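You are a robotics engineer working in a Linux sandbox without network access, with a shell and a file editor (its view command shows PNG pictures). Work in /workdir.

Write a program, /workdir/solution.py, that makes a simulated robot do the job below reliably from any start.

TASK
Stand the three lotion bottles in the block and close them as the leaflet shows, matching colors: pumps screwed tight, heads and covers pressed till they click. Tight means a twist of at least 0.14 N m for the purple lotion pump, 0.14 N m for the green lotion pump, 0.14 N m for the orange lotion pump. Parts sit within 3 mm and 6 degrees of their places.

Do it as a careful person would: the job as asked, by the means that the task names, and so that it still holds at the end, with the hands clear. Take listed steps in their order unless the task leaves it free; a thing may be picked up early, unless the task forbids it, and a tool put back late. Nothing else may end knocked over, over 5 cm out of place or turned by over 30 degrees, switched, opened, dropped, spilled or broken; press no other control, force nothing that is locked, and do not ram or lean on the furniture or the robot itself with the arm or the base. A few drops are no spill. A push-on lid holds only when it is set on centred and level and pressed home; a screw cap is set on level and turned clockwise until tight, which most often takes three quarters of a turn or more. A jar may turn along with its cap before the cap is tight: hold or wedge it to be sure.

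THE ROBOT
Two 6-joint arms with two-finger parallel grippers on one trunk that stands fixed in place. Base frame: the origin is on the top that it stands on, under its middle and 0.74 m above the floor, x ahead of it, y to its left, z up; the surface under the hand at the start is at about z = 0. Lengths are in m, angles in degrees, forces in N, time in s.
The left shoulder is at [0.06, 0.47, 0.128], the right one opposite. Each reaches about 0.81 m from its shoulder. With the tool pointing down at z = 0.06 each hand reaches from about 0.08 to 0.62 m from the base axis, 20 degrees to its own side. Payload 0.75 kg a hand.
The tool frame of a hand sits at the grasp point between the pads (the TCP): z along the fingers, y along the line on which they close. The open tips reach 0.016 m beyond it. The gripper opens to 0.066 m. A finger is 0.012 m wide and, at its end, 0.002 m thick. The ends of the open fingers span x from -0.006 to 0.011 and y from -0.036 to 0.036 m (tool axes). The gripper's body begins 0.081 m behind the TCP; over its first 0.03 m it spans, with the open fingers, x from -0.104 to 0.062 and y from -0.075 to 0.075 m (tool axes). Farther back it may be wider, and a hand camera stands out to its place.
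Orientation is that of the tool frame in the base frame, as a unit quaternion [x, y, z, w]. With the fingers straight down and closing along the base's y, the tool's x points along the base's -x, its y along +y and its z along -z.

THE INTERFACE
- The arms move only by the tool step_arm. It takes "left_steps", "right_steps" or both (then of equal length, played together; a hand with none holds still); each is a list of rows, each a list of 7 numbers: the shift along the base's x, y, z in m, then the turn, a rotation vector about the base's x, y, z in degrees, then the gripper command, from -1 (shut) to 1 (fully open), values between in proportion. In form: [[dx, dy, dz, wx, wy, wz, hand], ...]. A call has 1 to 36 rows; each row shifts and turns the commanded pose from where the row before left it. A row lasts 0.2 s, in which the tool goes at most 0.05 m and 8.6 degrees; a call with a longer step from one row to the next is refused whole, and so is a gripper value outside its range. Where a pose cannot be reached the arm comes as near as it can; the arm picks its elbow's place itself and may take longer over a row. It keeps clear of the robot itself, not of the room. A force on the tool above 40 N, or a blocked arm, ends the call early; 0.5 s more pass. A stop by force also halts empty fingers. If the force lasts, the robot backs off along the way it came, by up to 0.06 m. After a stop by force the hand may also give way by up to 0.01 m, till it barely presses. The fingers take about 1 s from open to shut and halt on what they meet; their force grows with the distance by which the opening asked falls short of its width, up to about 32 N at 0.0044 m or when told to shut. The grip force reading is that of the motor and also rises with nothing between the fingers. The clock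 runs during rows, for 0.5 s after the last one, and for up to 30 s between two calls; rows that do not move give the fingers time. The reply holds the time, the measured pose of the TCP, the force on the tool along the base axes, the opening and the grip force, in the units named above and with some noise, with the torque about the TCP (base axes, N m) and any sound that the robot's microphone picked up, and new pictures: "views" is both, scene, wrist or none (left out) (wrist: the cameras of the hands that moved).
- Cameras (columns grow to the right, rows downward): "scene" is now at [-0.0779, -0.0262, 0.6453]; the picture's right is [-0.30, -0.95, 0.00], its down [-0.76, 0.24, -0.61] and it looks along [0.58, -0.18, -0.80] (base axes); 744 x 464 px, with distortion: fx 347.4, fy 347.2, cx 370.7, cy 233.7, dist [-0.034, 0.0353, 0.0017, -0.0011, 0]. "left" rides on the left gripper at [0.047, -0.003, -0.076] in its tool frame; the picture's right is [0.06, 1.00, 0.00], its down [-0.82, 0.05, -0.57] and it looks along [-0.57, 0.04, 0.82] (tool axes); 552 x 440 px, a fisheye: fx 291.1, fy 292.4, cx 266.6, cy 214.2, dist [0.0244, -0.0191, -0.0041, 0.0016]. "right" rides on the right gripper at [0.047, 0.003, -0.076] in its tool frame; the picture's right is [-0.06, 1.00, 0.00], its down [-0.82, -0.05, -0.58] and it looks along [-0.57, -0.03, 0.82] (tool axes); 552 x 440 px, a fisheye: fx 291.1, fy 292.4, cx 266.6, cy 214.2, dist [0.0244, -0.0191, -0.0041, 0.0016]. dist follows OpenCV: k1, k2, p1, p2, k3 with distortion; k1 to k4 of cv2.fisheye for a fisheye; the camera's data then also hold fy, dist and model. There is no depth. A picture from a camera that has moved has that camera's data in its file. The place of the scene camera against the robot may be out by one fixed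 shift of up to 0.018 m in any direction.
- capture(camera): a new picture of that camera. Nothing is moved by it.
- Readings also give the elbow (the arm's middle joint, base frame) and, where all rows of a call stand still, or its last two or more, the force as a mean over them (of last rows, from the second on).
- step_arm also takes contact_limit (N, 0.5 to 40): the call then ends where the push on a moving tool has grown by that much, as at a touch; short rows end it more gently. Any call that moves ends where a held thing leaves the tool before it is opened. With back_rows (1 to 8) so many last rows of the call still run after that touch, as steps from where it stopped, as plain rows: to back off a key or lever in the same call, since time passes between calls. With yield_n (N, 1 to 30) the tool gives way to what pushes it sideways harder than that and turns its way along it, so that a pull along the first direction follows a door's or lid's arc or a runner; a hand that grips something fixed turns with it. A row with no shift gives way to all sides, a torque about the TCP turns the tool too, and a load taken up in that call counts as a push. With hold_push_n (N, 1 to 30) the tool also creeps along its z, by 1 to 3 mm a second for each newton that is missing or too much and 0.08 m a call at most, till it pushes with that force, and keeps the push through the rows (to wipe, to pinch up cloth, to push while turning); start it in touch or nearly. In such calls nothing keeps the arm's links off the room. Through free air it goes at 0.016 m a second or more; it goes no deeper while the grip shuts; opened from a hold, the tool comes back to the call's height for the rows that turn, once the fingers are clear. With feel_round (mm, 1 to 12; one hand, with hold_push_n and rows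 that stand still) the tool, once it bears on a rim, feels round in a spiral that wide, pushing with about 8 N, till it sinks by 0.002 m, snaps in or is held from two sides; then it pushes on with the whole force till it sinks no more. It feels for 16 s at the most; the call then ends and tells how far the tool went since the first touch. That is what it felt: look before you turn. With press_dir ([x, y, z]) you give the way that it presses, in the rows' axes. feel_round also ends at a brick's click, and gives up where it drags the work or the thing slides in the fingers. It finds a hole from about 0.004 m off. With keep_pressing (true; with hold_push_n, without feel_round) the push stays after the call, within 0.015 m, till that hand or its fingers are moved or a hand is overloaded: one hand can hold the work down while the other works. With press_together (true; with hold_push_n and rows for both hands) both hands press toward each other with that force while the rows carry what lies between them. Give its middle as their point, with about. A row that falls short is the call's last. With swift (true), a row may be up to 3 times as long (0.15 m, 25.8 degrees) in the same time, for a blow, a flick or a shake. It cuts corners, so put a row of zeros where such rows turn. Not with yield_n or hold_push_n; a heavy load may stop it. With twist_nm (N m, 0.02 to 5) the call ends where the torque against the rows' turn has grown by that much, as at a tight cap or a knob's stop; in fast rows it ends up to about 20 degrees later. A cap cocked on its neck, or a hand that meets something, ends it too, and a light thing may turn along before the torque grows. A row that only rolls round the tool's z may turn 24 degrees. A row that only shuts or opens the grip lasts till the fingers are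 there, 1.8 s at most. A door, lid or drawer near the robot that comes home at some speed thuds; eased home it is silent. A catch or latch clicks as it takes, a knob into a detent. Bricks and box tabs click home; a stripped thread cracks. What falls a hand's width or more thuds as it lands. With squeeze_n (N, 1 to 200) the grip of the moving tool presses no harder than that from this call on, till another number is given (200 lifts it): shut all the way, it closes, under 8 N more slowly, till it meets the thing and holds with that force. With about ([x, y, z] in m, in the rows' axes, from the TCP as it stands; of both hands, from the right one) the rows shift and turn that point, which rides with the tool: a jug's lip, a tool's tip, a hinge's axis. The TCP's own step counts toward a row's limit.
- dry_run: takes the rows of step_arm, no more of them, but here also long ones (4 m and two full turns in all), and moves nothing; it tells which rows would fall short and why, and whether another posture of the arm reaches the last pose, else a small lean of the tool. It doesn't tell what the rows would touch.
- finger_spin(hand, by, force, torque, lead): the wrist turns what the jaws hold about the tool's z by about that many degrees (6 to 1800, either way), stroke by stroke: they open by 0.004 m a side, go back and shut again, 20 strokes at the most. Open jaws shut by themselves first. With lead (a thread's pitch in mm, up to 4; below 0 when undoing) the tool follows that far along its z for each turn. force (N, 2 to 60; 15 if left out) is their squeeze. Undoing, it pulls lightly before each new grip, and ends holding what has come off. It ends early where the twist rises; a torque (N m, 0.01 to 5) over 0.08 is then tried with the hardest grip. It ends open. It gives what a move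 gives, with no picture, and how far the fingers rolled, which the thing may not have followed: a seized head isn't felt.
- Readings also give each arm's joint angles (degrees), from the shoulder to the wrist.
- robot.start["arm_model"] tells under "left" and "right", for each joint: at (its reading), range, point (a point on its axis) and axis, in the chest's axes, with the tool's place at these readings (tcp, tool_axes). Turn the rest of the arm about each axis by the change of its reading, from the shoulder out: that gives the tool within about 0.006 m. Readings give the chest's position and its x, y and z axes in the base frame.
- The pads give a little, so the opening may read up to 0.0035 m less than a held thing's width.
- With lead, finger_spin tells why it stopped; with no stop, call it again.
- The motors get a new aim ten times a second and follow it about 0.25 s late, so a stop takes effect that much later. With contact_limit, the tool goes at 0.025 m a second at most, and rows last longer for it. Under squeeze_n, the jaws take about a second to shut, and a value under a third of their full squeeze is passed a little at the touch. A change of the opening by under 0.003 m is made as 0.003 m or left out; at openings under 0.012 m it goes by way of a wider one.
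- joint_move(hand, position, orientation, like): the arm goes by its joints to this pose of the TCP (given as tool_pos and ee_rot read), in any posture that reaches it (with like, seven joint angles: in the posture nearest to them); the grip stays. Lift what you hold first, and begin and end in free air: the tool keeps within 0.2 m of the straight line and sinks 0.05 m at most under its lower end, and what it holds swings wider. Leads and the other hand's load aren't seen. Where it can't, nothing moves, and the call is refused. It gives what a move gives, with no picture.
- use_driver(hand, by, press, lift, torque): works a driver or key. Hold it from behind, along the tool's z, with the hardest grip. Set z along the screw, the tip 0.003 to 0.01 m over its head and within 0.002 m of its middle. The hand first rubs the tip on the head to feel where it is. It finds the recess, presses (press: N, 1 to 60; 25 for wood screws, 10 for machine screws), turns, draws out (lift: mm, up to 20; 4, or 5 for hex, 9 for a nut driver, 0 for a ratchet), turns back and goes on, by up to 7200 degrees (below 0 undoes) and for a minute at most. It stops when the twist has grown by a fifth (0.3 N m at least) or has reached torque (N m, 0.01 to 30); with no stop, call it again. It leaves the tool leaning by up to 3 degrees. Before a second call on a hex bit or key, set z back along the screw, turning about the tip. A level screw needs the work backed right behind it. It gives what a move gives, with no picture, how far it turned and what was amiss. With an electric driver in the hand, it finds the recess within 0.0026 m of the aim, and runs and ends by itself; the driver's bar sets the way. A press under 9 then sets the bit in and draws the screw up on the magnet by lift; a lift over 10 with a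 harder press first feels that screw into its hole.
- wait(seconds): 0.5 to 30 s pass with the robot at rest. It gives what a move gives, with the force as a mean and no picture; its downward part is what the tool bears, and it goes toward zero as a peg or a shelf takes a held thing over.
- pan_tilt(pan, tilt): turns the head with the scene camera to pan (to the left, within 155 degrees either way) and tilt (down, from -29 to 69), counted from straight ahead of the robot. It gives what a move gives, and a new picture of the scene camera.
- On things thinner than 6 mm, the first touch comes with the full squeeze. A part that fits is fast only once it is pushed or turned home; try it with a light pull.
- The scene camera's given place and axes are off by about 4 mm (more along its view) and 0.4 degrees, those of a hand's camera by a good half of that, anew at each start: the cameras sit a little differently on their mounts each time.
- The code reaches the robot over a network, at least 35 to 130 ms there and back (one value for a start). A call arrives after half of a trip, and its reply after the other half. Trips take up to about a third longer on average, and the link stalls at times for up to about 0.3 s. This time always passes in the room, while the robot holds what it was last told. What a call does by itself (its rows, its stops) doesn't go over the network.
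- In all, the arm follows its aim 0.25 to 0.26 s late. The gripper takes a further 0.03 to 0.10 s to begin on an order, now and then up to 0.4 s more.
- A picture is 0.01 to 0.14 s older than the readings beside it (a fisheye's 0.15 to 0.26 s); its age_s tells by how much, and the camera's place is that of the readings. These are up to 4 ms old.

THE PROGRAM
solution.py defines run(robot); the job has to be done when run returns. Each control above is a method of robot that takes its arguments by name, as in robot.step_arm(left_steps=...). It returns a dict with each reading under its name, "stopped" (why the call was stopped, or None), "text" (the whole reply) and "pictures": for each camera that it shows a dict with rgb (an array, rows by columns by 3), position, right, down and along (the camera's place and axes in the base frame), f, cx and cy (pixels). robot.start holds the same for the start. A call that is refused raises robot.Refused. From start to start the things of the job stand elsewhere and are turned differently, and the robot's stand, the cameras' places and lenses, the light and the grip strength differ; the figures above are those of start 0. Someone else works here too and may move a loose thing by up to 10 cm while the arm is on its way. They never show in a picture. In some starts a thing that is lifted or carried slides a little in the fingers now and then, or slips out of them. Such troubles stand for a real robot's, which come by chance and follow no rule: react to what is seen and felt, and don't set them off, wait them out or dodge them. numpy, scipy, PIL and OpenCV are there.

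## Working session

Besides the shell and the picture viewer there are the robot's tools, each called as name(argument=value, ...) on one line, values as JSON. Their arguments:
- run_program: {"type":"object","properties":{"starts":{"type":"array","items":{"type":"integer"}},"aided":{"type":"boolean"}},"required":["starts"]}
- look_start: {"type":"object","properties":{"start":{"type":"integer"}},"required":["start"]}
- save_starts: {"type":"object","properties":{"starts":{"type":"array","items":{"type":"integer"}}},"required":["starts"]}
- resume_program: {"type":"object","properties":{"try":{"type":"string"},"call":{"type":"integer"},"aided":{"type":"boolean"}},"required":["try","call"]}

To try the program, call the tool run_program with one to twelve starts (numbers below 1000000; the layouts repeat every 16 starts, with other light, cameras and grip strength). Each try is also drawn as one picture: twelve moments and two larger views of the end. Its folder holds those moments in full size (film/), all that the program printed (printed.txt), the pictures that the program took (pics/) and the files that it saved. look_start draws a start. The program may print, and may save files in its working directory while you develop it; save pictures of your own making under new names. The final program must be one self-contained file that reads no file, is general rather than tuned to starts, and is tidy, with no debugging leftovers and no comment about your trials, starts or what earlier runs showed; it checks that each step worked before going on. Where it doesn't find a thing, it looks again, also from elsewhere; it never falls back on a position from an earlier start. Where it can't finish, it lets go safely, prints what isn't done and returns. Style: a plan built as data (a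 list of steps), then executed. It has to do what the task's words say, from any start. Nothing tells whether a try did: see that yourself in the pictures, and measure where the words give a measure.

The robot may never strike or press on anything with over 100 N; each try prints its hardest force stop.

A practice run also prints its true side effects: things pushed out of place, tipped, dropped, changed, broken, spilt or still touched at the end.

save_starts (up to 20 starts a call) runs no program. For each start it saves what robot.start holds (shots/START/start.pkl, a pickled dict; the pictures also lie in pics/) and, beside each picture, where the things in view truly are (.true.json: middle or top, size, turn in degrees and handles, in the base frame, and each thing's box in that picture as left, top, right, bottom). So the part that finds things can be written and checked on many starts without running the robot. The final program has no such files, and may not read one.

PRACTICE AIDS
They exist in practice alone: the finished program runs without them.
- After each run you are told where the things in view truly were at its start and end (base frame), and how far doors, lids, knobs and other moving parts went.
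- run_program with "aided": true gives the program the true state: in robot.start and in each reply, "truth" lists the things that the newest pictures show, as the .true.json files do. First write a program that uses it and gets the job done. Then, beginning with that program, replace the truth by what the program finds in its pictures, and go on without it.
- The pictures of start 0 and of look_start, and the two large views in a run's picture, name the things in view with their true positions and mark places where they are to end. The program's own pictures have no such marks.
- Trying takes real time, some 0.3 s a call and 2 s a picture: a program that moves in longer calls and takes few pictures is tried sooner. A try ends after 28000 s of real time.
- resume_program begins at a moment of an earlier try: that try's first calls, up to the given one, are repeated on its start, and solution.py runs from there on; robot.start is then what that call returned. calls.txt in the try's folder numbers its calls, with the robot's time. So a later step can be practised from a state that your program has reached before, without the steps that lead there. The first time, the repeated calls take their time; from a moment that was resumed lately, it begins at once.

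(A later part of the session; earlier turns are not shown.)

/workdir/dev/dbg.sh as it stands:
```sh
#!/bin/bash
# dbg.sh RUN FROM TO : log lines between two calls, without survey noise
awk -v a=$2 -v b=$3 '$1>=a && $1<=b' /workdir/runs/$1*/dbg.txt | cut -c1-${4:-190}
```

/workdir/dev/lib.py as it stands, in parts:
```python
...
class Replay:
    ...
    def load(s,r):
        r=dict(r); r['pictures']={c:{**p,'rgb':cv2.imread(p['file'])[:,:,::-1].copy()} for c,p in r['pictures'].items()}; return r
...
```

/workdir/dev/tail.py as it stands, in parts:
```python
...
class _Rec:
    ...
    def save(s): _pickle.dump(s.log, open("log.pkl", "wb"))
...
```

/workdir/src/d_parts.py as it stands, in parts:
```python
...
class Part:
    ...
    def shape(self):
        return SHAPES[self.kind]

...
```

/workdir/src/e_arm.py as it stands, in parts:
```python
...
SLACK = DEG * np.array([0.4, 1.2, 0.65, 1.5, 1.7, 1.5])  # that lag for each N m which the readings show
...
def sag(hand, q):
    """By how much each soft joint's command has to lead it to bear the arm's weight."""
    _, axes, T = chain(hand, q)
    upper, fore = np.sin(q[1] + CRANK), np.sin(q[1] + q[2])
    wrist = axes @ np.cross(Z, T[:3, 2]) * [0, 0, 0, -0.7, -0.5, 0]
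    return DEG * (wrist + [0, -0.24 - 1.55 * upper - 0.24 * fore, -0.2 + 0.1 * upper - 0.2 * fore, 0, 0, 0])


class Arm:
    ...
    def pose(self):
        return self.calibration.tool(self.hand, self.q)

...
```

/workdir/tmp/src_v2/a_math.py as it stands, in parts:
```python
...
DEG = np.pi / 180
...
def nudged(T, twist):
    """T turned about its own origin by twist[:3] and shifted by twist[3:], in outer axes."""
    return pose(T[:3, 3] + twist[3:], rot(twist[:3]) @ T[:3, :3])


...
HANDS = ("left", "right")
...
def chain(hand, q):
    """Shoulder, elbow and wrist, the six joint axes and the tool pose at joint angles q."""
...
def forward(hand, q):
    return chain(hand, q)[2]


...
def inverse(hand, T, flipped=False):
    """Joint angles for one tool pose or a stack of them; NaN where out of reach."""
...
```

```bash
cd /workdir && dev/dbg.sh 023_start0 325 375; ls runs/023_start0*/ runs/023_start0*/film; cat dev/lib.py
```

```text
325    look 1 bl 126/154 bo 24/25 ra 8/16 stray [0.0 -0.1 0.1][-0.0 -0.0 0.0]
325 hold purple pump q0.93 tool axes [0.1 0.1 0.0][0.1 0.0 0.1] w28.4
326    travel left [352.1 72.5 190.6] [0.1 0.8 0.9][0.1 -0.5 0.5]
327    look 1 bl 75/75 bo 72/72 stray [0.0 -0.1 -0.1][-0.0 -0.0 0.0]
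327 hold purple pump q0.47 tool axes [-0.8 -0.1 0.3][-0.1 -0.3 -0.1] w28.4
327 hold purple pump q0.56 tool axes [-0.1 -0.0 6.7][-0.0 11.0 0.0] w28.4
327 release lean -38 c0.34 q [70.9 29.3 64.2 -43.8 91.9 -81.0]
327 refit purple bottle q0.27 [-0.1 -0.1 0.0][0.0 -0.0 0.0]
328    move [-0.5 -0.1 -0.7][0.1 -0.2 -0.3] [-0.5, -0.9, 2.0]
329    move [0.9 -0.8 -4.4][0.6 0.4 -0.1] [0.1, -1.7, 2.1]
333    settle 4 [-0.2 0.1 -1.1][0.0 0.1 0.1]
334    move [-0.1 -0.8 0.0][-0.0 0.2 0.2] [0.0, -1.5, 1.5]
337 t919 felt purple pump 0 [1.0 -0.4 2.3][-0.1 -1.4 -1.2] F [1.3, -6.9, 9.5] T [0.11, -0.09, 0.02] heard None | None
339    move [0.9 1.3 -1.7][-0.1 0.2 0.1] [1.2, -1.2, -1.6]
340    look 1 bl 117/119 bo 67/67 stray [0.1 -0.3 -0.1][-0.0 -0.0 -0.0]
340 refit purple pump q0.76 [-0.1 -0.1 0.0][0.3 -0.1 -0.0]
340 t924 ===== screw purple pump
342    travel left [360.4 77.9 165.0] [-1.9 -0.4 0.7][-0.2 -0.4 -0.1]
343    look 1 bl 104/110 bo 59/59 stray [-0.0 0.2 -0.1][0.0 0.0 -0.0]
343 refit purple pump q0.66 [-0.4 0.5 0.1][0.0 -0.0 -0.0]
344    move [-0.1 -0.0 0.3][0.0 -0.1 0.2] [-0.4, 0.7, 1.4]
344    settle 0 [-0.1 -0.0 0.3][0.0 -0.1 0.2]
345    move [0.7 -0.7 -1.4][0.3 0.3 -0.0] [0.8, -1.0, 1.3]
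345    settle 0 [0.7 -0.7 0.6][0.3 0.3 -0.0]
347 t949 stroke purple pump 240 [-0.2 -0.9 0.4][-0.5 -0.2 0.3] F [1.9, -4.7, -2.2] T [0.0, -0.03, 0.03] heard None | None
353    settle 4 [0.3 -0.0 -0.8][0.2 0.2 0.5]
355 t973 stroke purple pump 240 [0.2 -1.0 -1.9][-0.3 -0.1 0.1] F [4.7, -7.4, -0.2] T [-0.03, -0.01, -0.01] heard None | None
362    settle 5 [1.2 -0.7 -0.9][-0.1 -0.2 -0.0]
363    trouble in execute : the left arm was stopped: stopped in row 2 (left hand): the held thing left the tool; the commanded pose is now the measured one
364    move [1.7 1.1 -8.4][0.8 0.5 0.2] [0.6, -0.2, -2.5]
365    travel left [300.0 420.0 250.0] [1.8 1.0 0.3][0.2 -0.1 0.3]
368    travel left [236.8 253.1 220.0] [0.9 -0.8 -1.3][0.4 0.3 -0.0]
369    look 1 bo 81/85 bl 79/88 stray [-0.1 0.2 -0.0][0.0 0.0 -0.0]
370    travel left [364.9 376.3 190.0] [-0.9 -0.3 -3.0][0.3 0.6 -0.2]
371    look 1 bo 123/123 ra 87/91 bl 192/246 stray [-0.1 0.2 0.0][0.0 0.0 -0.0]
372    travel left [491.6 267.9 190.0] [-0.6 0.1 1.1][-0.2 -0.2 0.3]
373    look 1 bo 61/64 ra 20/22 bl 120/138 stray [0.1 0.2 0.2][-0.0 0.0 -0.0]
374    travel left [403.0 80.4 190.0] [-0.3 -0.1 -1.3][0.3 -0.2 -0.3]
375    look 1 bo 88/88 ra 19/27 bl 126/140 stray [0.0 -0.1 -0.0][-0.0 -0.0 -0.0]
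runs/023_start0/:
calls.txt
cases.pkl
dbg.txt
film
film.png
log.pkl
pics
printed.txt
solution.py

runs/023_start0/film:
00_0s.png
01_53s.png
02_95s.png
03_172s.png
04_306s.png
05_485s.png
06_684s.png
07_917s.png
08_1114s.png
09_1355s.png
10_1561s.png
11_1823s.png
import sys,os,pickle,json,time,glob,io,contextlib,copy
for f in sorted(glob.glob('/workdir/src/[a-g]_*.py')): exec(compile(open(f).read(),f,'exec'),globals())
np.set_printoptions(precision=2,suppress=True,linewidth=200)
class End(BaseException): pass
class Replay:
    class Refused(Exception): pass
    def __init__(s,run,stop=10**9):
        s.dir=run if run[0]=='/' else '/workdir/runs/'+run; s.log=pickle.load(open(s.dir+'/log.pkl','rb')); s.i=0; s.stop=stop
        files={c:sorted(glob.glob(s.dir+f'/pics/*_{c}.png'),key=lambda f:int(os.path.basename(f).split('_')[0])) for c in('left','right','scene')}
        for n,kw,r in s.log:
            for c,p in r.get('pictures',{}).items(): p['file']=files[c].pop(0)
        s.start=s.load(s.log[0][2]); s.truth={}; s.note(s.start)
    def note(s,r):
        for t in r.get('truth') or []: s.truth[t['name']]=t
    def load(s,r):
        r=dict(r); r['pictures']={c:{**p,'rgb':cv2.imread(p['file'])[:,:,::-1].copy()} for c,p in r['pictures'].items()}; return r
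    def __getattr__(s,name):
        if name.startswith('__'): raise AttributeError(name)
        def f(**kw):
            s.i+=1
            if s.i>=len(s.log) or s.i>s.stop: raise End('end')
            n,k,r=s.log[s.i]
            if n!=name or set(k)!=set(kw): raise End(f'diverged at {s.i}: {n} {list(k)} vs {name} {list(kw)}')
            if 'refused' in r: raise s.Refused(r['refused'])
            s.note(r); return s.load(r)
        return f
def survey_run(s): return glob.glob(f'/workdir/runs/01[89]_start{s}')[0]
def survey_views(s):
    """calibration, views and truth from the recorded survey"""
    R=Replay(survey_run(s)); cache=f'/workdir/tmp/cal{s}.pkl'; views=[]
    for n,kw,r in R.log[1:]:
        R.note(r)
        for c,p in R.load(r)['pictures'].items():
            q=None if c=='scene' else inverse(c,pose(r[c+'_tool_pos'],Rotation.from_quat(r[c+'_ee_rot']).as_matrix()))
            v=View(c,p,q); views.append(v)
            if q is not None: v.mask_fingers(forward(c,q),r[c+'_gripper_width'])
    cal=Calibration()
    if not os.path.exists(cache):
        cal.balance(views[0])
        for n in FIXTURES: cal.find_fixture(views[0],n)
        for v in views[1:]: cal.update(v)
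        for v in views: cal.update(v,keep=False)
        pickle.dump((cal.x,cal.P,cal.found,[(v.T,v.aligned) for v in views]),open(cache,'wb'))
    cal.x,cal.P,cal.found,Ts=pickle.load(open(cache,'rb'))
    for v,(T,a) in zip(views,Ts): v.T,v.aligned=T,a; cal.balance(v)
    t=R.truth['capping block']; M=cal.place('block')@inv(flat_pose((*t['centre'][:2],(t['yaw']+90)*DEG)))
    b=R.truth['white prep board']; shift=cal.place('board')[:3,3]-[*b['centre'][:2],0]
    truth={n:{**t,'c':np.array(t['centre'])+shift} for n,t in R.truth.items()}
    return cal,views,truth
def tname(colour,kind): return colour+{'bottle':' lotion bottle','pump':' lotion pump','head':' pump head','cover':' pump cover'}[kind]
def crop(v,p,half=.035,size=140,img=None):
    u=v.project(np.array(p,float)); k=size/(2*half*v.pixels_per_metre(np.array(p,float)))
    M=np.array([[k,0,size/2-k*u[0]],[0,k,size/2-k*u[1]]]); img=v.image[:,:,::-1].astype(np.uint8) if img is None else img
    return cv2.warpAffine(img,M,(size,size),flags=cv2.INTER_CUBIC),lambda P:v.project(P)@M[:,:2].T+M[:,2]
def sheet(rows,out='/workdir/tmp/m1.png'):
    w=max(sum(a.shape[1] for a in r) for r in rows if r)
    cv2.imwrite(out,np.vstack([np.pad(np.hstack(r),((0,2),(0,w-sum(a.shape[1] for a in r)),(0,0))) for r in rows if r]))
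def text(a,t,y=12): cv2.putText(a,str(t),(2,y),0,.4,(0,0,0),3); cv2.putText(a,str(t),(2,y),0,.4,(0,255,255),1); return a
```

```bash
cd /workdir && cat > dev/calls.py <<'E'
import sys,pickle,numpy as np
run,a,b=sys.argv[1],int(sys.argv[2]),int(sys.argv[3])
log=pickle.load(open(f'/workdir/runs/{run}/log.pkl','rb'))
for i in range(a,min(b+1,len(log))):
    n,kw,r=log[i]
    h='left' if 'left_steps' in kw else 'right'
    s=np.array(kw.get(h+'_steps',[[0]*7]))
    o={k:v for k,v in kw.items() if 'steps' not in k}
    print(i,h[0],len(s),np.round(s[:,:3].sum(0)*1e3,1),np.round(s[:,3:6].sum(0),0),'g%.2f'%s[-1,6],o or '', 'z%.4f'%r[h+'_tool_pos'][2],'w%.1f gf%.0f'%(r[h+'_gripper_width']*1e3,r[h+'_gripper_force']),r.get(h+'_mean force',r[h+'_force']),r[h+'_torque'],r.get('heard') or '',(r['stopped'] or '')[:90], 'pic' if r['pictures'] else '')
E
python3 dev/calls.py 023_start0 334 366; ls runs/023_start0/pics | sed -n 60,100p | tr '\n' ' '
```

```text
334 l 5 [  0.3  -0.3 -22.7] [ 2.  1. -0.] g-1.00  z0.1290 w28.4 gf32 [0.23, -0.74, 1.44] [0.1, 0.04, 0.12]   
335 l 10 [0. 0. 0.] [0. 0. 0.] g-1.00 {'hold_push_n': 5, 'press_dir': [0, 0, -1], 'feel_round': 3} z0.1196 w28.4 gf32 [-1.01, -0.37, 6.63] [0.11, -0.09, 0.02]   
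336 l 3 [0. 0. 0.] [0. 0. 0.] g-1.00  z0.1197 w28.4 gf32 [0.46, -3.67, 7.46] [-0.03, -0.18, -0.1]   
337 l 4 [0.  0.  1.8] [0. 0. 0.] g-1.00  z0.1197 w28.4 gf32 [0.39, -1.46, 4.9] [-0.08, -0.25, -0.12]   
338 l 3 [0. 0. 0.] [0. 0. 0.] g0.45  z0.1178 w47.5 gf0 [-0.47, 1.28, 0.95] [-0.09, -0.04, -0.06]   
339 l 10 [-27.1 -14.9  58.6] [-3. -2.  0.] g0.45  z0.1571 w47.5 gf0 [0.56, -0.3, -2.35] [-0.06, -0.05, -0.06]   
340 l 2 [0. 0. 0.] [0. 0. 0.] g0.45 {'views': 'wrist'} z0.1576 w47.5 gf0 [0.67, -1.02, -2.26] [-0.06, -0.03, -0.09]   pic
341 l 23 [ 24.4  17.3 -11.6] [-63.   3.  92.] g0.39  z0.1642 w47.5 gf0 [-2.6, 3.9, -0.6] [-0.01, -0.04, -0.01]   
342 l 23 [11.4 12.  -7.6] [-29.   8.  90.] g0.39  z0.1603 w47.5 gf0 [0.42, -0.63, 1.35] [-0.06, -0.07, -0.01]   
343 l 2 [0. 0. 0.] [0. 0. 0.] g0.39 {'views': 'wrist'} z0.1600 w47.5 gf0 [-0.41, 0.25, 1.09] [-0.04, -0.09, 0.0]   pic
344 l 6 [  2.3   0.4 -21.2] [-0.  0. -0.] g0.39  z0.1398 w47.5 gf0 [0.1, -1.01, 1.79] [0.11, 0.02, 0.02]   
345 l 9 [  0.    0.1 -30. ] [ 0.  0. -1.] g0.39  z0.1101 w47.5 gf0 [0.72, -1.16, 2.23] [0.13, 0.06, 0.0]   
346 l 3 [0. 0. 0.] [0. 0. 0.] g-1.00 {'squeeze_n': 200} z0.1096 w29.2 gf32 [0.93, -1.79, 7.42] [0.14, 0.23, 0.02]   
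347 l 35 [-4.9 -1.3 14.9] [  27.    6. -238.] g-1.00 {'twist_nm': 0.2} z0.1079 w29.2 gf32 [2.82, -5.79, -0.25] [0.0, -0.03, 0.03]   
348 l 3 [0. 0. 0.] [0. 0. 0.] g0.39  z0.1079 w46.1 gf0 [2.62, -4.24, -0.6] [0.04, -0.02, -0.01]   
349 l 36 [ 3.5  2.7 -3. ] [-27.  -8. 238.] g0.39  z0.1049 w46.1 gf0 [2.99, -0.13, -0.93] [0.06, -0.1, -0.08]   
350 l 4 [ -1.3  -4.5 -11.6] [1. 2. 0.] g0.39  z0.1071 w46.1 gf0 [-3.23, 5.42, -1.43] [-0.08, -0.1, -0.03]   
351 l 4 [ 2.7  1.4 -1.7] [1. 0. 0.] g0.39  z0.1043 w46.1 gf0 [-3.71, 5.49, -1.72] [-0.1, -0.06, 0.02]   
352 l 4 [ 1.3  0.6 14.5] [-1. -1.  0.] g0.39  z0.1092 w46.1 gf0 [-1.16, 1.31, -1.32] [0.04, -0.02, -0.02]   
353 l 4 [-3.3  1.3 -1.5] [ 0. -0. -0.] g0.39  z0.1067 w46.1 gf0 [2.65, -3.87, 0.55] [0.02, 0.0, 0.03]   
354 l 3 [0. 0. 0.] [0. 0. 0.] g-1.00 {'squeeze_n': 200} z0.1058 w29.2 gf32 [2.85, -3.59, 0.49] [0.0, -0.05, -0.02]   
355 l 35 [-2.5 -0.9  1.5] [  28.    6. -239.] g-1.00 {'twist_nm': 0.2} z0.1036 w29.2 gf32 [4.05, -7.64, 0.03] [-0.03, -0.01, -0.01]   
356 l 3 [0. 0. 0.] [0. 0. 0.] g0.39  z0.1041 w46.1 gf0 [2.29, -3.74, -0.92] [-0.14, -0.04, -0.02]   
357 l 36 [ 3.5  1.1 -1.1] [-28.  -7. 238.] g0.39  z0.1040 w46.8 gf2 [1.38, -9.32, -2.87] [0.06, 0.12, -0.15]   
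358 l 4 [  4.5   5.4 -15.1] [2. 1. 1.] g0.39  z0.1040 w46.8 gf2 [-1.84, -7.37, 0.84] [-0.15, -0.05, -0.2]   
359 l 4 [ 7.1  1.  -5.5] [1. 0. 1.] g0.39  z0.1030 w46.4 gf0 [-5.87, -5.14, 3.82] [-0.18, 0.08, -0.2]   
360 l 4 [ 3.1  2.9 19. ] [-2. -2.  0.] g0.39  z0.1037 w45.7 gf1 [-1.02, -13.78, 0.57] [-0.12, 0.08, -0.21]   
361 l 4 [0.3 3.4 0.3] [ 0. -0.  0.] g0.39  z0.1045 w46.4 gf4 [-0.06, -14.47, -0.71] [-0.2, 0.06, -0.24]   
362 l 4 [-1.8  0.9 -0.6] [0. 0. 0.] g0.39  z0.1047 w46.8 gf4 [2.82, -18.87, 0.78] [-0.11, 0.09, -0.24]   
363 l 3 [0. 0. 0.] [0. 0. 0.] g-1.00 {'squeeze_n': 200} z0.1135 w0.0 gf24 [-2.42, -17.12, 4.06] [0.06, 0.04, -0.06]  stopped in row 2 (left hand): the held thing left the tool; the commanded pose is now the  
364 l 8 [ 0.2  0.8 46.9] [-1. -0.  1.] g-1.00  z0.1451 w0.0 gf24 [-0.24, 0.34, -2.61] [-0.11, -0.02, -0.03]   
365 l 18 [-56.2 359.3  81.3] [ 11.   7. -51.] g-1.00  z0.2475 w0.0 gf24 [3.43, -1.3, 1.37] [-0.06, -0.12, 0.0]   
366 r 1 [0. 0. 0.] [0 0 0] g0.00 {'pan': 2.1526516021138287, 'tilt': 54} z0.2548 w65.9 gf0 [0.4, -0.8, -0.9] [0.0, 0.02, 0.02]   pic
107_left.png 110_left.json 110_left.png 120_left.json 120_left.png 123_left.json 123_left.png 139_left.json 139_left.png 141_left.json 141_left.png 147_left.json 147_left.png 149_left.json 149_left.png 164_left.json 164_left.png 167_right.json 167_right.png 175_right.json 175_right.png 177_right.json 177_right.png 188_right.json 188_right.png 190_right.json 190_right.png 221_right.json 221_right.png 223_right.json 223_right.png 231_right.json 231_right.png 234_right.json 234_right.png 243_right.json 243_right.png 245_right.json 245_right.png 292_right.json 292_right.png 
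```

```bash
cd /workdir && ls runs/023_start0/pics/*.png | sort -V | awk -F/ '{print $NF}' | tr '\n' ' '; cat runs/023_start0/printed.txt | head -20; cat > dev/pics.py <<'E'
import sys,cv2,numpy as np
run=sys.argv[1]; ims=[cv2.imread(f'/workdir/runs/{run}/pics/{n}.png') for n in sys.argv[2:]]
ims=[cv2.resize(i,(552,440)) if i.shape[1]!=552 else i for i in ims]
while len(ims)%3 and len(ims)>3: ims.append(ims[0]*0)
cv2.imwrite('/workdir/tmp/m1.png',np.vstack([np.hstack(ims[i:i+3]) for i in range(0,len(ims),3)]))
E
```

```text
000_left.png 000_right.png 000_scene.png 005_scene.png 009_left.png 012_left.png 014_left.png 017_left.png 021_left.png 024_left.png 027_left.png 029_left.png 032_left.png 035_left.png 041_right.png 044_right.png 046_right.png 049_right.png 053_right.png 056_right.png 058_right.png 061_right.png 064_right.png 066_right.png 073_left.png 077_left.png 079_left.png 089_left.png 091_left.png 107_left.png 110_left.png 120_left.png 123_left.png 139_left.png 141_left.png 147_left.png 149_left.png 164_left.png 167_right.png 175_right.png 177_right.png 188_right.png 190_right.png 221_right.png 223_right.png 231_right.png 234_right.png 243_right.png 245_right.png 292_right.png 296_right.png 302_right.png 304_right.png 316_right.png 319_scene.png 322_left.png 324_left.png 326_left.png 328_left.png 330_left.png 332_left.png 334_left.png 336_left.png 339_left.png 341_left.png 345_right.png 347_right.png 349_right.png 353_right.png 355_right.png 357_right.png 359_right.png 361_right.png 366_left.png 372_left.png 374_left.png 388_left.png 391_left.png 415_scene.png 418_left.png 420_left.png 422_left.png 424_left.png 427_left.png 429_left.png 431_left.png 433_left.png 435_left.png 438_left.png 442_right.png 444_right.png 446_right.png 448_right.png 451_right.png 453_right.png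 455_right.png 457_right.png 460_right.png 462_right.png 465_scene.png 468_left.png 470_left.png 472_left.png 475_left.png 477_left.png 479_left.png 481_left.png 483_left.png 485_left.png 490_right.png 492_right.png 494_right.png 496_right.png 499_right.png 501_right.png 503_right.png 505_right.png 507_right.png 509_right.png 512_scene.png 515_left.png 517_left.png 519_left.png 522_left.png 524_left.png 526_left.png 528_left.png 530_left.png 532_left.png 536_right.png 539_right.png 541_right.png 544_right.png 546_right.png 548_right.png 550_right.png 552_right.png 554_right.png 557_scene.png 560_left.png 562_left.png 564_left.png 566_left.png 569_left.png 571_left.png 573_left.png 575_left.png 577_left.png 579_left.png 583_right.png 585_right.png 588_right.png 590_right.png 593_right.png 595_right.png 597_right.png 599_right.png 601_right.png 604_scene.png 607_left.png 609_left.png 611_left.png 613_left.png 616_left.png 618_left.png 620_left.png 622_left.png 624_left.png 628_right.png 630_right.png 632_right.png 636_right.png 638_right.png 640_right.png 642_right.png 644_right.png 646_right.png 649_scene.png 652_left.png 654_left.png 656_left.png 658_left.png 660_left.png 662_left.png 664_left.png 666_left.png 668_left.png 670_left.png 674_right.png 676_right.png 678_right.png 680_right.png 683_right.png 685_right.png 687_right.png 689_right.png 691_right.png Looking again: the purple pump is not where it should be.
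Looking again: the left arm was stopped: stopped in row 2 (left hand): the held thing left the tool; the commanded pose is now the measured one.
Looking again: the purple bottle was not found.
Looking again: the purple bottle was not found.
Looking again: the purple bottle was not found.
Looking again: the purple bottle was not found.
Looking again: the purple bottle was not found.
Looking again: the purple bottle was not found.
Not done: purple bottle, purple pump, purple head, green head, orange head, purple cover, green cover, orange cover.
cpu 172 calls 638
```

```bash
cd /workdir && python3 dev/pics.py 023_start0 374_left 388_left 391_left 415_scene 418_left 424_left
```

```text
(no output)
```

View /workdir/tmp/m1.png

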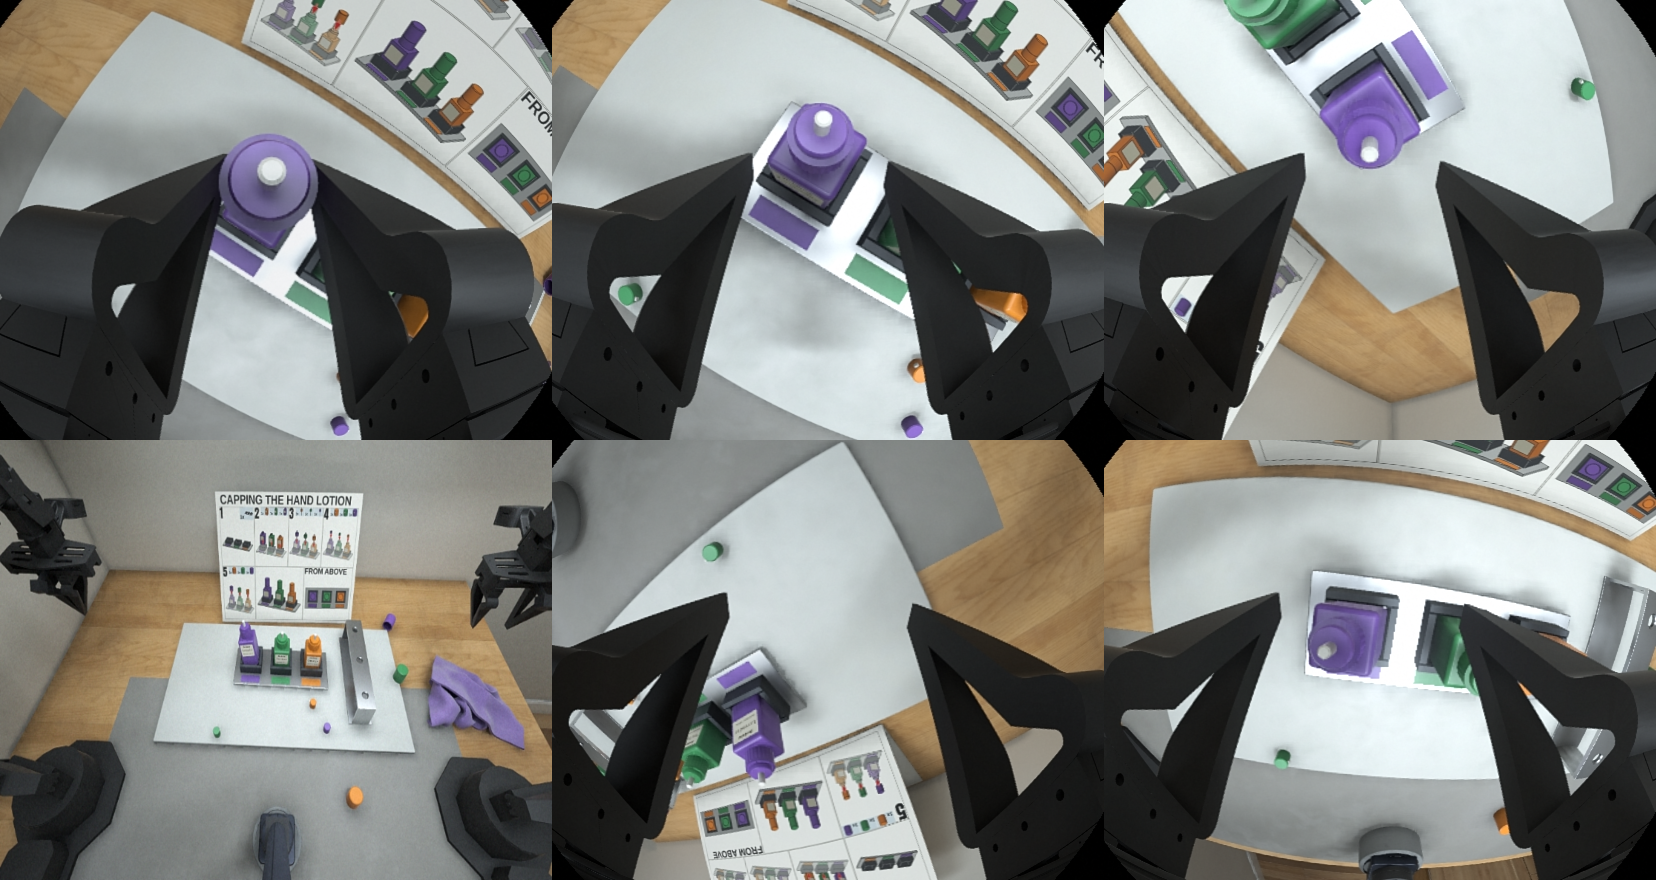

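```bash
cd /workdir && dev/dbg.sh 023_start13 88 101; python3 dev/calls.py 023_start13 93 101; echo; dev/dbg.sh 023_start13 478 496; grep -h "stroke" runs/023_start*/dbg.txt | cut -c1-170
```

```text
88    settle 1 [-0.3 0.3 -0.2][0.3 0.2 0.1]
90    move [1.3 -0.5 -0.7][-0.3 -0.2 0.2] [0.4, -0.2, -3.7]
91    look 1 bl 30/45 bo 46/46 ra 41/48 stray [0.0 -0.0 -0.0][-0.0 0.0 0.0]
91 hold orange bottle q0.52 tool axes [0.3 0.5 0.0][0.5 0.3 0.1] w40.6
91 hold orange bottle q0.53 tool axes [0.3 0.6 0.0][0.5 0.4 0.1] w40.6
92    travel left [330.7 -9.6 110.6] [1.6 -1.1 1.3][-0.2 0.1 -0.0]
93    look 1 bl 186/220 bo 7/8 ra 21/24 stray [-0.1 0.2 0.0][0.0 -0.0 0.0]
93 hold orange bottle q0.71 tool axes [-0.9 -0.0 -0.1][-0.1 0.4 -0.1] w40.6
93 release lean 1 c0.04 q [59.0 45.8 41.7 2.1 95.7 59.3]
94    move [-0.2 1.4 -10.1][0.9 0.8 -0.1] [4.7, -8.6, 0.5]
95    move [-1.8 1.6 -7.0][1.2 0.4 -0.2] [4.4, -6.6, -0.3]
100    trouble in settle : the hand could not be brought into place
100    trouble in execute : the hand could not be brought into place
101    travel left [121.3 -80.6 87.2] [2.0 -3.1 0.5][-0.4 0.1 0.4]
93 l 2 [0. 0. 0.] [0. 0. 0.] g-1.00 {'views': 'wrist'} z0.1082 w40.6 gf19 [-4.74, 8.36, -3.17] [-0.08, -0.12, 0.02]   pic
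94 l 5 [-2.5  2.3  2.4] [-0. -1.  0.] g-1.00  z0.0953 w40.6 gf19 [4.94, -7.88, -0.05] [0.09, 0.07, -0.03]   
95 l 4 [-0.7 -0.2  1.7] [-0. -1.  0.] g-1.00  z0.0937 w40.6 gf19 [5.02, -7.82, -0.55] [0.05, 0.03, 0.03]   
96 l 4 [1.8 0.2 1.2] [-1. -0.  0.] g-1.00  z0.0945 w40.6 gf18 [4.12, -6.78, -1.09] [0.1, -0.04, -0.05]   
97 l 4 [ 0.4 -0.5  3.4] [-0. -0. -0.] g-1.00  z0.0980 w40.6 gf19 [3.66, -6.73, -1.08] [0.04, 0.06, 0.01]   
98 l 4 [  0.2   0.3 -16.1] [ 2.  1. -0.] g-1.00  z0.0981 w40.6 gf19 [-0.62, 0.54, -1.3] [-0.08, -0.02, 0.01]   
99 l 4 [ -0.2  -1.1 -11.9] [1. 1. 0.] g-1.00  z0.0904 w40.6 gf18 [-3.21, 5.52, -1.63] [-0.14, -0.08, 0.0]   
100 l 4 [ 1.3 -2.1 20.1] [-2. -1.  0.] g-1.00  z0.0929 w40.6 gf19 [-1.33, 2.63, -3.27] [-0.11, -0.07, 0.0]   
101 l 20 [-204.7  -70.2  -30.2] [ 2.  3. -3.] g-1.00  z0.0817 w40.6 gf20 [-0.57, 3.17, -1.27] [0.01, 0.06, 0.0]   

478    settle 4 [-0.2 0.4 -1.4][-0.1 0.1 -0.2]
479    move [0.6 0.1 -0.8][-0.1 -0.1 -0.1] [1.9, -0.4, 2.0]
481 t1275 felt green head 0 [3.4 0.8 -8.0][-1.1 -0.2 -0.4] F [1.0, 0.0, 4.1] T [-0.01, -0.03, 0.02] heard snap | stopped in row 10 (left hand): it sank and bears again, or is held from two s
483    move [0.2 -0.6 0.2][-0.2 -0.2 0.2] [-5.6, 4.4, -2.1]
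484    look 1 bl 221/231 bo 47/48 ra 45/61 stray [0.1 -0.1 0.1][-0.0 -0.0 0.0]
484 refit green head q0.68 [-0.2 -0.1 0.2][0.1 -0.1 0.0]
484 t1280 ===== press green head
484 t1280 ===== place purple cover
484 route purple cover right lean 37 w30 o48 c0.15  -> seat
485    travel left [300.0 420.0 250.0] [1.6 0.6 -2.8][0.1 0.1 0.0]
486    travel right [465.0 -241.0 69.8] [-0.2 0.1 2.9][-0.2 -0.4 -0.0]
487    look 1 bl 66/108 bo 40/46 ra 54/74 stray [0.1 -0.3 0.0][0.0 0.0 -0.0]
487 refit purple cover q0.50 [-0.5 0.7 0.2][0.0 0.1 0.0]
488    move [-0.2 -0.2 -2.8][-0.2 0.6 0.4] [0.7, -0.1, 0.6]
488    settle 0 [-0.2 -0.2 -2.8][-0.2 0.6 0.4]
489    move [-1.2 0.5 -3.8][0.1 0.2 0.1] [1.0, 0.7, 1.7]
491    settle 2 [-0.2 -0.2 -1.2][-0.1 0.1 0.1]
493    move [2.0 1.2 3.0][0.4 -0.3 0.4] [-0.3, -0.5, -2.3]
494    look 1 bl 13/24 bo 42/43 ra 19/25 stray [-0.0 -0.1 0.1][0.0 0.0 0.0]
494 hold purple cover q0.39 tool axes [-0.6 0.0 -0.7][-0.0 -1.9 0.0] w28.7
494 hold purple cover q0.43 tool axes [-3.8 0.1 2.4][-0.0 0.4 0.0] w28.7
494    trouble in carry_to : the purple cover sits badly in the fingers
494    trouble in execute : the purple cover sits badly in the fingers
496    travel right [197.1 -11.7 72.1] [0.5 -1.5 -1.3][0.2 0.3 -0.4]
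159 t456 stroke orange pump 240 [0.4 0.3 -1.1][0.0 0.6 0.5] F [5.1, 5.5, -1.9] T [-0.12, 0.09, 0.03] heard None | None
164 t476 stroke orange pump 240 [0.7 1.2 3.2][-0.1 0.4 0.6] F [3.1, 3.1, -2.6] T [0.06, -0.16, 0.03] heard None | None
173 t496 stroke orange pump 60 [-0.7 0.7 5.6][-0.6 -0.8 -0.5] F [1.5, 1.8, -0.1] T [-0.06, 0.09, 0.01] heard None | stopped in row 9 (right hand): the torque grew by the 
179 t506 stroke orange pump 7 [-1.0 0.2 -0.5][-0.1 0.0 2.9] F [2.0, 2.1, 2.6] T [-0.08, 0.08, -0.23] heard None | stopped in row 3 (right hand): the torque grew by the am
214 t600 stroke green pump 240 [2.2 1.0 -2.0][-0.2 0.8 0.4] F [3.6, 5.3, -2.0] T [0.03, -0.05, 0.04] heard None | None
223 t619 stroke green pump 7 [-0.0 0.4 -2.9][-0.2 0.0 -2.1] F [0.6, 0.7, 1.5] T [-0.12, 0.12, -0.09] heard None | stopped in row 3 (right hand): the torque grew by the am
228 t632 stroke green pump 240 [1.9 -0.7 -1.2][0.2 -0.3 -0.0] F [5.0, 7.5, 0.4] T [0.01, 0.02, 0.0] heard None | None
237 t652 stroke green pump 37 [-0.4 0.1 -0.4][0.4 0.4 -0.3] F [1.0, 2.2, 1.9] T [-0.13, 0.03, -0.25] heard None | stopped in row 7 (right hand): the torque grew by the am
246 t665 stroke green pump 7 [-0.9 0.2 1.0][-0.0 -0.3 -3.5] F [-0.2, -2.1, -2.1] T [0.1, 0.0, -0.03] heard None | stopped in row 3 (right hand): the torque grew by the am
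347 t949 stroke purple pump 240 [-0.2 -0.9 0.4][-0.5 -0.2 0.3] F [1.9, -4.7, -2.2] T [0.0, -0.03, 0.03] heard None | None
355 t973 stroke purple pump 240 [0.2 -1.0 -1.9][-0.3 -0.1 0.1] F [4.7, -7.4, -0.2] T [-0.03, -0.01, -0.01] heard None | None
238 t672 stroke orange pump 240 [-0.4 0.7 7.6][-0.0 0.8 0.3] F [-0.2, 0.8, -4.8] T [0.33, -0.14, 0.01] heard None | None
245 t694 stroke orange pump 240 [-0.0 -1.1 -0.2][0.7 -1.0 0.2] F [0.8, 2.2, 0.9] T [-0.03, 0.0, 0.03] heard None | None
254 t715 stroke orange pump 67 [-0.3 0.2 1.6][0.6 -0.2 -1.3] F [1.7, 5.3, 5.7] T [-0.27, 0.22, -0.06] heard None | stopped in row 10 (right hand): the torque grew by the 
263 t729 stroke orange pump 15 [-0.4 -0.1 -0.7][-0.1 -0.4 1.8] F [-0.4, -1.3, 0.8] T [0.09, 0.01, 0.05] heard None | stopped in row 3 (right hand): the torque grew by the
308 t846 stroke green pump 240 [-2.2 -1.2 2.2][0.5 0.1 0.1] F [3.4, -4.5, -1.9] T [0.03, 0.11, 0.09] heard None | None
314 t868 stroke green pump 240 [-0.4 -0.3 -1.1][-0.1 -0.0 0.5] F [4.6, -5.5, -0.1] T [-0.01, 0.0, 0.04] heard None | None
323 t889 stroke green pump 60 [-0.2 0.2 -1.1][-0.3 -0.0 2.1] F [-1.5, 3.1, -0.5] T [-0.09, -0.12, 0.02] heard None | stopped in row 9 (left hand): the torque grew by the 
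328 t898 stroke green pump 7 [0.0 0.3 0.4][-0.1 -0.0 0.7] F [-1.8, 2.5, -2.5] T [-0.15, -0.11, -0.28] heard None | stopped in row 3 (left hand): the torque grew by the am
364 t999 stroke purple pump 240 [-0.8 -2.5 0.9][0.8 0.2 0.5] F [1.6, -3.3, -0.2] T [0.11, 0.2, 0.05] heard None | None
369 t1022 stroke purple pump 240 [-0.5 -1.9 -0.4][0.6 0.1 -0.1] F [1.9, -3.6, -0.7] T [0.18, 0.19, 0.04] heard None | None
377 t1042 stroke purple pump 67 [0.4 -0.2 0.8][-0.5 -0.4 1.6] F [-0.5, 1.1, 0.6] T [0.03, 0.0, -0.04] heard None | stopped in row 10 (left hand): the torque grew by the a
382 t1051 stroke purple pump 0 [-0.1 -0.5 -0.2][0.0 0.3 -3.7] F [0.2, -1.0, 2.0] T [0.07, 0.07, -0.2] heard None | stopped in row 3 (left hand): the torque grew by the am
```

```bash
cd /workdir && cat dev/t30.py; cat src/a_math.py | sed -n 60,140p
```

```text
from lib import *
log=pickle.load(open('/workdir/runs/020_start13/log.pkl','rb'))
def P(r,h): return pose(r[h+'_tool_pos'],Rotation.from_quat(r[h+'_ee_rot']).as_matrix())
def show(h,a,b,ref):
    C=P(log[ref][2],h); q=inverse(h,C); C=forward(h,q+sag(h,q))
    for i in range(ref+1,b+1):
        n,kw,r=log[i]
        if h+'_steps' in kw:
            c0=inverse(h,C); q0=q
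            for w in kw[h+'_steps']: C=nudged(C,np.r_[np.array(w[3:6])*DEG,w[:3]])
            q=inverse(h,P(r,h)); c=inverse(h,C)
            if i>=a: print(i,'%.1f'%r['time'],len(kw[h+'_steps']),'dc',((c-c0)/DEG)[:5],'dq',((q-q0)/DEG)[:5],'off',((c-q-sag(h,q))/DEG)[:5],np.array(r[h+'_joint angles'])[[0,1,3]],r.get(h+'_mean force'))
show('right',582,598,581); print(); show('left',251,267,250)
    return np.sqrt(np.einsum("...i,...i", v, v))


def unit(v):
    return v / (norm(v)[..., None] + 1e-12)


def wrap(angle):
    return (angle + np.pi) % (2 * np.pi) - np.pi


def turn_onto(a, b):
    """The shortest rotation that takes direction a to direction b."""
    axis = np.cross(a, b)
    if norm(axis) < 1e-9:
        axis = np.cross(a, X if abs(a[0]) < 0.9 else Y) * 1e-9
    return rot(unit(axis * 1e6) * np.arctan2(norm(axis), a @ b))


def downward(yaw, lean=0.0):
    """Tool axes with the fingers down, leaning by `lean` toward the heading `yaw`."""
    return rot(Z * yaw) @ rot(Y * (np.pi - lean))


# ---------------------------------------------------------------- arm kinematics

HANDS = ("left", "right")
SIDE = {"left": -1.0, "right": 1.0}
SHOULDER = {h: np.array([0.06, -0.47 * s, 0.1279]) for h, s in SIDE.items()}
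UPPER_ARM, FOREARM, HAND_LENGTH = np.hypot(0.3, 0.06), 0.3, 0.1997
CRANK = np.arctan2(0.06, 0.3)


def chain(hand, q):
    """Shoulder, elbow and wrist, the six joint axes and the tool pose at joint angles q."""
    s = SIDE[hand]
    waist = rot(Z * s * q[0])
    forearm = waist @ rot(Y * (q[1] + q[2]))
    rolled = forearm @ rot(Z * s * q[3])
    tool = rolled @ rot(Y * q[4]) @ rot(Z * s * q[5])
    elbow = SHOULDER[hand] + UPPER_ARM * waist @ [np.sin(q[1] + CRANK), 0, np.cos(q[1] + CRANK)]
    wrist = elbow + FOREARM * forearm[:, 2]
    points = np.array([SHOULDER[hand], SHOULDER[hand], elbow, wrist, wrist, wrist])
    axes = np.array([s * Z, waist[:, 1], waist[:, 1], s * forearm[:, 2], rolled[:, 1], s * tool[:, 2]])
    return points, axes, pose(wrist + HAND_LENGTH * tool[:, 2], tool)


def forward(hand, q):
    return chain(hand, q)[2]


def jacobian(hand, q):
    """Rows: the tool's turn, then its shift, for each joint (columns)."""
    points, axes, T = chain(hand, q)
    return np.c_[axes, np.cross(axes, T[:3, 3] - points)].T


def inverse(hand, T, flipped=False):
    """Joint angles for one tool pose or a stack of them; NaN where out of reach."""
    s = SIDE[hand]
    R = T[..., :3, :3]
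    w = T[..., :3, 3] - HAND_LENGTH * R[..., 2] - SHOULDER[hand]
    d = np.where(norm(w) < UPPER_ARM + FOREARM - 1e-4, np.maximum(norm(w), 0.01), np.nan)
    heading = np.arctan2(w[..., 1], w[..., 0])
    slope = np.arctan2(norm(w[..., :2]), w[..., 2])
    upper = slope - np.arccos((UPPER_ARM ** 2 + d * d - FOREARM ** 2) / (2 * UPPER_ARM * d)) - CRANK
    fore = slope + np.arccos((FOREARM ** 2 + d * d - UPPER_ARM ** 2) / (2 * FOREARM * d))
    ch, sh, cf, sf = np.cos(heading), np.sin(heading), np.cos(fore), np.sin(fore)
    back = np.stack([ch * cf, sh * cf, -sf, -sh, ch, 0 * ch, ch * sf, sh * sf, cf], -1)
    M = back.reshape(R.shape) @ R
    k = -1.0 if flipped else 1.0
    return np.stack([s * heading, upper, fore - upper,
                     s * np.arctan2(k * M[..., 1, 2], k * M[..., 0, 2]),
                     k * np.arccos(np.clip(M[..., 2, 2], -1, 1)),
                     s * np.arctan2(k * M[..., 2, 1], -k * M[..., 2, 0])], -1)


def inverse_near(hand, T, like):
    both = [inverse(hand, T, flipped) for flipped in (False, True)]
    return min(both, key=lambda q: np.abs(q - like).sum())
```

```bash
cd /workdir && cat > dev/cmd.py <<'E'
from lib import *
def P(r,h): return pose(r[h+'_tool_pos'],Rotation.from_quat(r[h+'_ee_rot']).as_matrix())
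def track(run,h):
    """per call: q, integrated command (None if unknown), reply"""
    log=pickle.load(open(f'/workdir/runs/{run}/log.pkl','rb')); C=P(log[0][2],h); known=True; out={}; seg=0
    for i,(n,kw,r) in enumerate(log):
        if i==0 or 'refused' in r: continue
        if h+'_steps' not in kw: continue
        for w in kw[h+'_steps']: C=nudged(C,np.r_[np.array(w[3:6])*DEG,w[:3]])
        if 'hold_push_n' in kw or r['stopped'] or 'out of reach' in r['text']:
            known='now the measured one' in r['text'] and 'hold_push_n' not in kw; C=P(r,h); seg+=1
        q=inverse(h,P(r,h)); c=inverse(h,C)
        tq=None
        if h+'_mean force' in r:
            points,axes,_=chain(h,q); tq=np.cross(axes,points[3]-points)@np.array(r[h+'_mean force'])+axes@np.array(r[h+'_torque'])
        out[i]=dict(q=q,c=c,known=known,seg=seg,r=r,kw=kw,tq=tq)
    return out
if __name__=='__main__':
    run,h,a,b=sys.argv[1],sys.argv[2],int(sys.argv[3]),int(sys.argv[4]); o=track(run,h); last=None
    for i,d in o.items():
        if a<=i<=b and last: print(i,'K' if d['known'] else '?',len(d['kw'][h+'_steps']),'dc',((d['c']-last['c'])/DEG)[:5],'dq',((d['q']-last['q'])/DEG)[:5],'off',((d['c']-d['q']-sag(h,d['q']))/DEG)[:5],'est',None if d['tq'] is None else (-SLACK*d['tq']/DEG)[:5])
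        last=d
E
cd dev && python3 cmd.py 023_start13 left 80 101
```

```text
80 ? 3 dc [0. 0. 0. 0. 0.] dq [ 0.   -0.09  0.14 -0.   -0.16] off [-0.    1.25  0.2  -0.02  0.14] est [-0.2  -0.42  2.11  0.05  0.09]
81 ? 3 dc [0. 0. 0. 0. 0.] dq [-0.    0.07  0.32 -0.29  0.75] off [-0.    1.17 -0.13  0.27 -0.62] est [-0.01 -0.08  0.53 -0.05  0.18]
82 ? 12 dc [ 0.03 -5.28 -7.77  0.39 10.41] dq [-0.15 -4.2  -7.36  0.59 10.75] off [ 0.17  0.01 -0.51  0.06 -0.96] est [ 0.   -1.05 -0.4  -0.03  0.13]
83 ? 2 dc [0. 0. 0. 0. 0.] dq [ 0.   -0.04 -0.02 -0.01 -0.05] off [ 0.17  0.05 -0.48  0.06 -0.91] est [-0.05 -1.03 -0.41  0.01  0.2 ]
84 ? 8 dc [-12.65  -8.43  14.81  -0.53  -5.01] dq [-12.76  -8.98  14.61  -0.34  -4.99] off [ 0.27  0.36 -0.28 -0.12 -0.94] est [ 0.01 -1.17  0.22  0.   -0.21]
85 ? 2 dc [0. 0. 0. 0. 0.] dq [-0.   -0.02  0.03 -0.   -0.01] off [ 0.28  0.39 -0.31 -0.12 -0.94] est [-0.01 -0.98  0.31 -0.06 -0.21]
86 ? 7 dc [-0.05  3.91  2.31 -0.21 -4.35] dq [ 0.05  2.03  2.53 -0.37 -4.49] off [ 0.17  2.31 -0.55  0.05 -0.8 ] est [ 0.01  0.36  0.29 -0.05 -0.29]
87 ? 11 dc [-0.14  3.76  3.28  0.13 -6.59] dq [-0.08  4.06  3.05  0.   -6.43] off [ 0.12  2.1  -0.33  0.18 -0.96] est [-0.07  0.8   0.38  0.04 -0.24]
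88 ? 4 dc [ 0.02 -2.21  0.54 -0.02 -0.71] dq [-0.02 -0.47  0.44  0.   -0.42] off [ 0.16  0.35 -0.24  0.16 -1.25] est [ 0.06 -1.12  0.34 -0.05 -0.17]
89 ? 3 dc [0. 0. 0. 0. 0.] dq [-0.04 -0.19  0.22  0.13 -0.25] off [ 0.2   0.54 -0.45  0.02 -0.99] est [ 0.02 -0.69  0.34 -0.06  0.07]
90 ? 10 dc [ 0.02 -3.58 -4.24  0.02  7.11] dq [-0.07 -3.31 -3.61  0.11  6.59] off [ 0.29  0.2  -1.06 -0.07 -0.47] est [-0.02 -1.56 -0.64  0.05  0.23]
91 ? 2 dc [0. 0. 0. 0. 0.] dq [-0.01  0.01 -0.08 -0.    0.07] off [ 0.3   0.19 -0.98 -0.06 -0.53] est [-0.04 -1.61 -0.6  -0.01  0.21]
92 ? 26 dc [ 24.16  42.8  -69.78  -0.58  28.84] dq [ 24.28  41.36 -68.6   -0.36  27.67] off [ 0.17  2.53 -2.2  -0.28  0.64] est [-0.05  0.14 -0.45 -0.01  0.21]
93 ? 2 dc [0. 0. 0. 0. 0.] dq [ 0.04 -0.04  0.05 -0.1  -0.07] off [ 0.13  2.57 -2.25 -0.19  0.71] est [ 0.06  0.11 -0.45  0.09  0.22]
94 ? 5 dc [ 0.27 -2.08  3.38 -0.46 -1.98] dq [ 0.13 -0.12  2.74 -0.13 -1.5 ] off [ 0.27  0.61 -1.61 -0.52  0.22] est [ 0.03 -2.03 -0.08 -0.02 -0.19]
95 ? 4 dc [ 0.17 -0.76  1.06 -0.26 -0.88] dq [ 0.3  -0.19  0.65 -0.45 -0.35] off [ 0.14  0.04 -1.2  -0.32 -0.31] est [ 0.09 -2.27 -0.13 -0.   -0.1 ]
96 ? 4 dc [-0.27 -0.44  0.59  0.25 -0.72] dq [-0.14 -0.48  0.72  0.19 -0.79] off [ 0.01  0.07 -1.33 -0.26 -0.23] est [-0.   -2.38 -0.23  0.13 -0.11]
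97 ? 4 dc [ 0.   -0.   -0.64 -0.02  0.4 ] dq [-0.01 -0.38  0.02  0.19 -0.19] off [ 0.02  0.45 -1.99 -0.48  0.37] est [-0.06 -2.35 -0.24 -0.05 -0.11]
98 ? 4 dc [ 0.02  2.12 -0.81 -0.15  0.66] dq [ 0.03  0.03 -0.07 -0.41  0.07] off [ 0.01  2.54 -2.73 -0.21  0.96] est [-0.05 -0.61 -0.2  -0.04  0.13]
99 ? 4 dc [-0.04  1.76 -0.96  0.31  0.44] dq [-0.03  0.85 -0.06  0.19  0.24] off [-0.    3.46 -3.64 -0.09  1.14] est [ 0.01  0.34 -0.24 -0.    0.27]
100 ? 4 dc [-0.   -1.97 -0.24  0.   -0.24] dq [-0.   -0.04 -0.42  0.13  0.01] off [-0.    1.54 -3.45 -0.22  0.9 ] est [ 0.04 -1.45 -0.56  0.01  0.22]
101 ? 20 dc [22.66  2.15  1.8  -0.15 -2.21] dq [22.71  1.    0.25  0.03 -1.97] off [-0.05  2.7  -1.91 -0.4   0.67] est [-0.03 -0.28 -0.28 -0.09 -0.03]
```

```bash
cd /workdir && ls runs | tr '\n' ' '; cat > dev/t40.py <<'E'
from cmd_ import *
import matplotlib; matplotlib.use('Agg'); import matplotlib.pyplot as plt
runs=sys.argv[1:]
rows=[]
for ri,run in enumerate(runs):
  for hi,h in enumerate(HANDS):
    o=track(run,h); last=None
    for i,d in o.items():
        kw=d['kw']; S=np.array(kw[h+'_steps'])
        if last and d['tq'] is not None and not set(kw)&{'hold_push_n','twist_nm'} and not d['r']['stopped'] and np.abs(S[:,:6]).sum()>0:
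            # joint motion of the command over the last moving rows
            C=forward(h,d['c']); cs=[d['c']]
            for w in S[::-1]:
                if np.abs(w[:6]).sum()>0 and len(cs)<4: C=nudged(C,-np.r_[w[3:6]*DEG,w[:3]]); cs.append(inverse(h,C))
            dc=cs[0]-cs[1]; dq=d['q']-last['q']; w=d['r'][h+'_gripper_width']; gf=d['r'][h+'_gripper_force']
            held=gf>10 and w>.036
            points,axes,T=chain(h,d['q']); lever=np.cross(axes,T[:3,3]-points)@Z
            rows.append(np.r_[ri,hi,i,held,gf>10,d['q'],dq,dc,d['tq'],lever,sag(h,d['q'])])
        last=d
A=np.array(rows); np.save('/workdir/tmp/fr.npy',A)
q,dq,dc,tq,lever,sg=[A[:,5+6*k:11+6*k] for k in range(6)]
fig,ax=plt.subplots(2,3,figsize=(16,10))
for a,j in zip(ax.ravel(),(0,1,2,3,4)):
    m=(np.abs(dq[:,j])>1*DEG)&(np.sign(dq[:,j])==np.sign(dc[:,j]))&(np.abs(dc[:,j])>.05*DEG)
    for ri in range(len(runs)):
      for hi in (0,1):
        k=m&(A[:,0]==ri)&(A[:,1]==hi)
        a.scatter(sg[k&(A[:,3]==0),j]/DEG if j in(1,2,3,4) else lever[k&(A[:,3]==0),1],tq[k&(A[:,3]==0),j],s=8,c='C%d'%(2*ri+hi))
        a.scatter(sg[k&(A[:,3]==1),j]/DEG if j in(1,2,3,4) else lever[k&(A[:,3]==1),1],tq[k&(A[:,3]==1),j],s=50,marker='x',c='C%d'%(2*ri+hi))
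    a.set_title('joint %d'%(j+1)); a.grid()
plt.tight_layout(); plt.savefig('/workdir/tmp/m1.png',dpi=80)
E
mv dev/cmd.py dev/cmd_.py; cd dev && python3 t40.py 023_start0 023_start13
```

```text
002_start3 003_start0 004_start0 004_start13 004_start2 005_start2 006_start13 007_start13 008_start13 009_start13 010_start13 011_start13 012_start13 013_start13 014_start13 015_start13 016_start13 017_start13 018_start1 018_start2 018_start3 018_start7 019_start0 019_start10 019_start11 019_start12 019_start13 019_start14 019_start15 019_start4 019_start5 019_start6 019_start8 019_start9 020_start13 021_start13 022_start13 023_start0 023_start13 Traceback (most recent call last):
  File "/workdir/dev/t40.py", line 2, in <module>
    import matplotlib; matplotlib.use('Agg'); import matplotlib.pyplot as plt
    ^^^^^^^^^^^^^^^^^
ModuleNotFoundError: No module named 'matplotlib'
```

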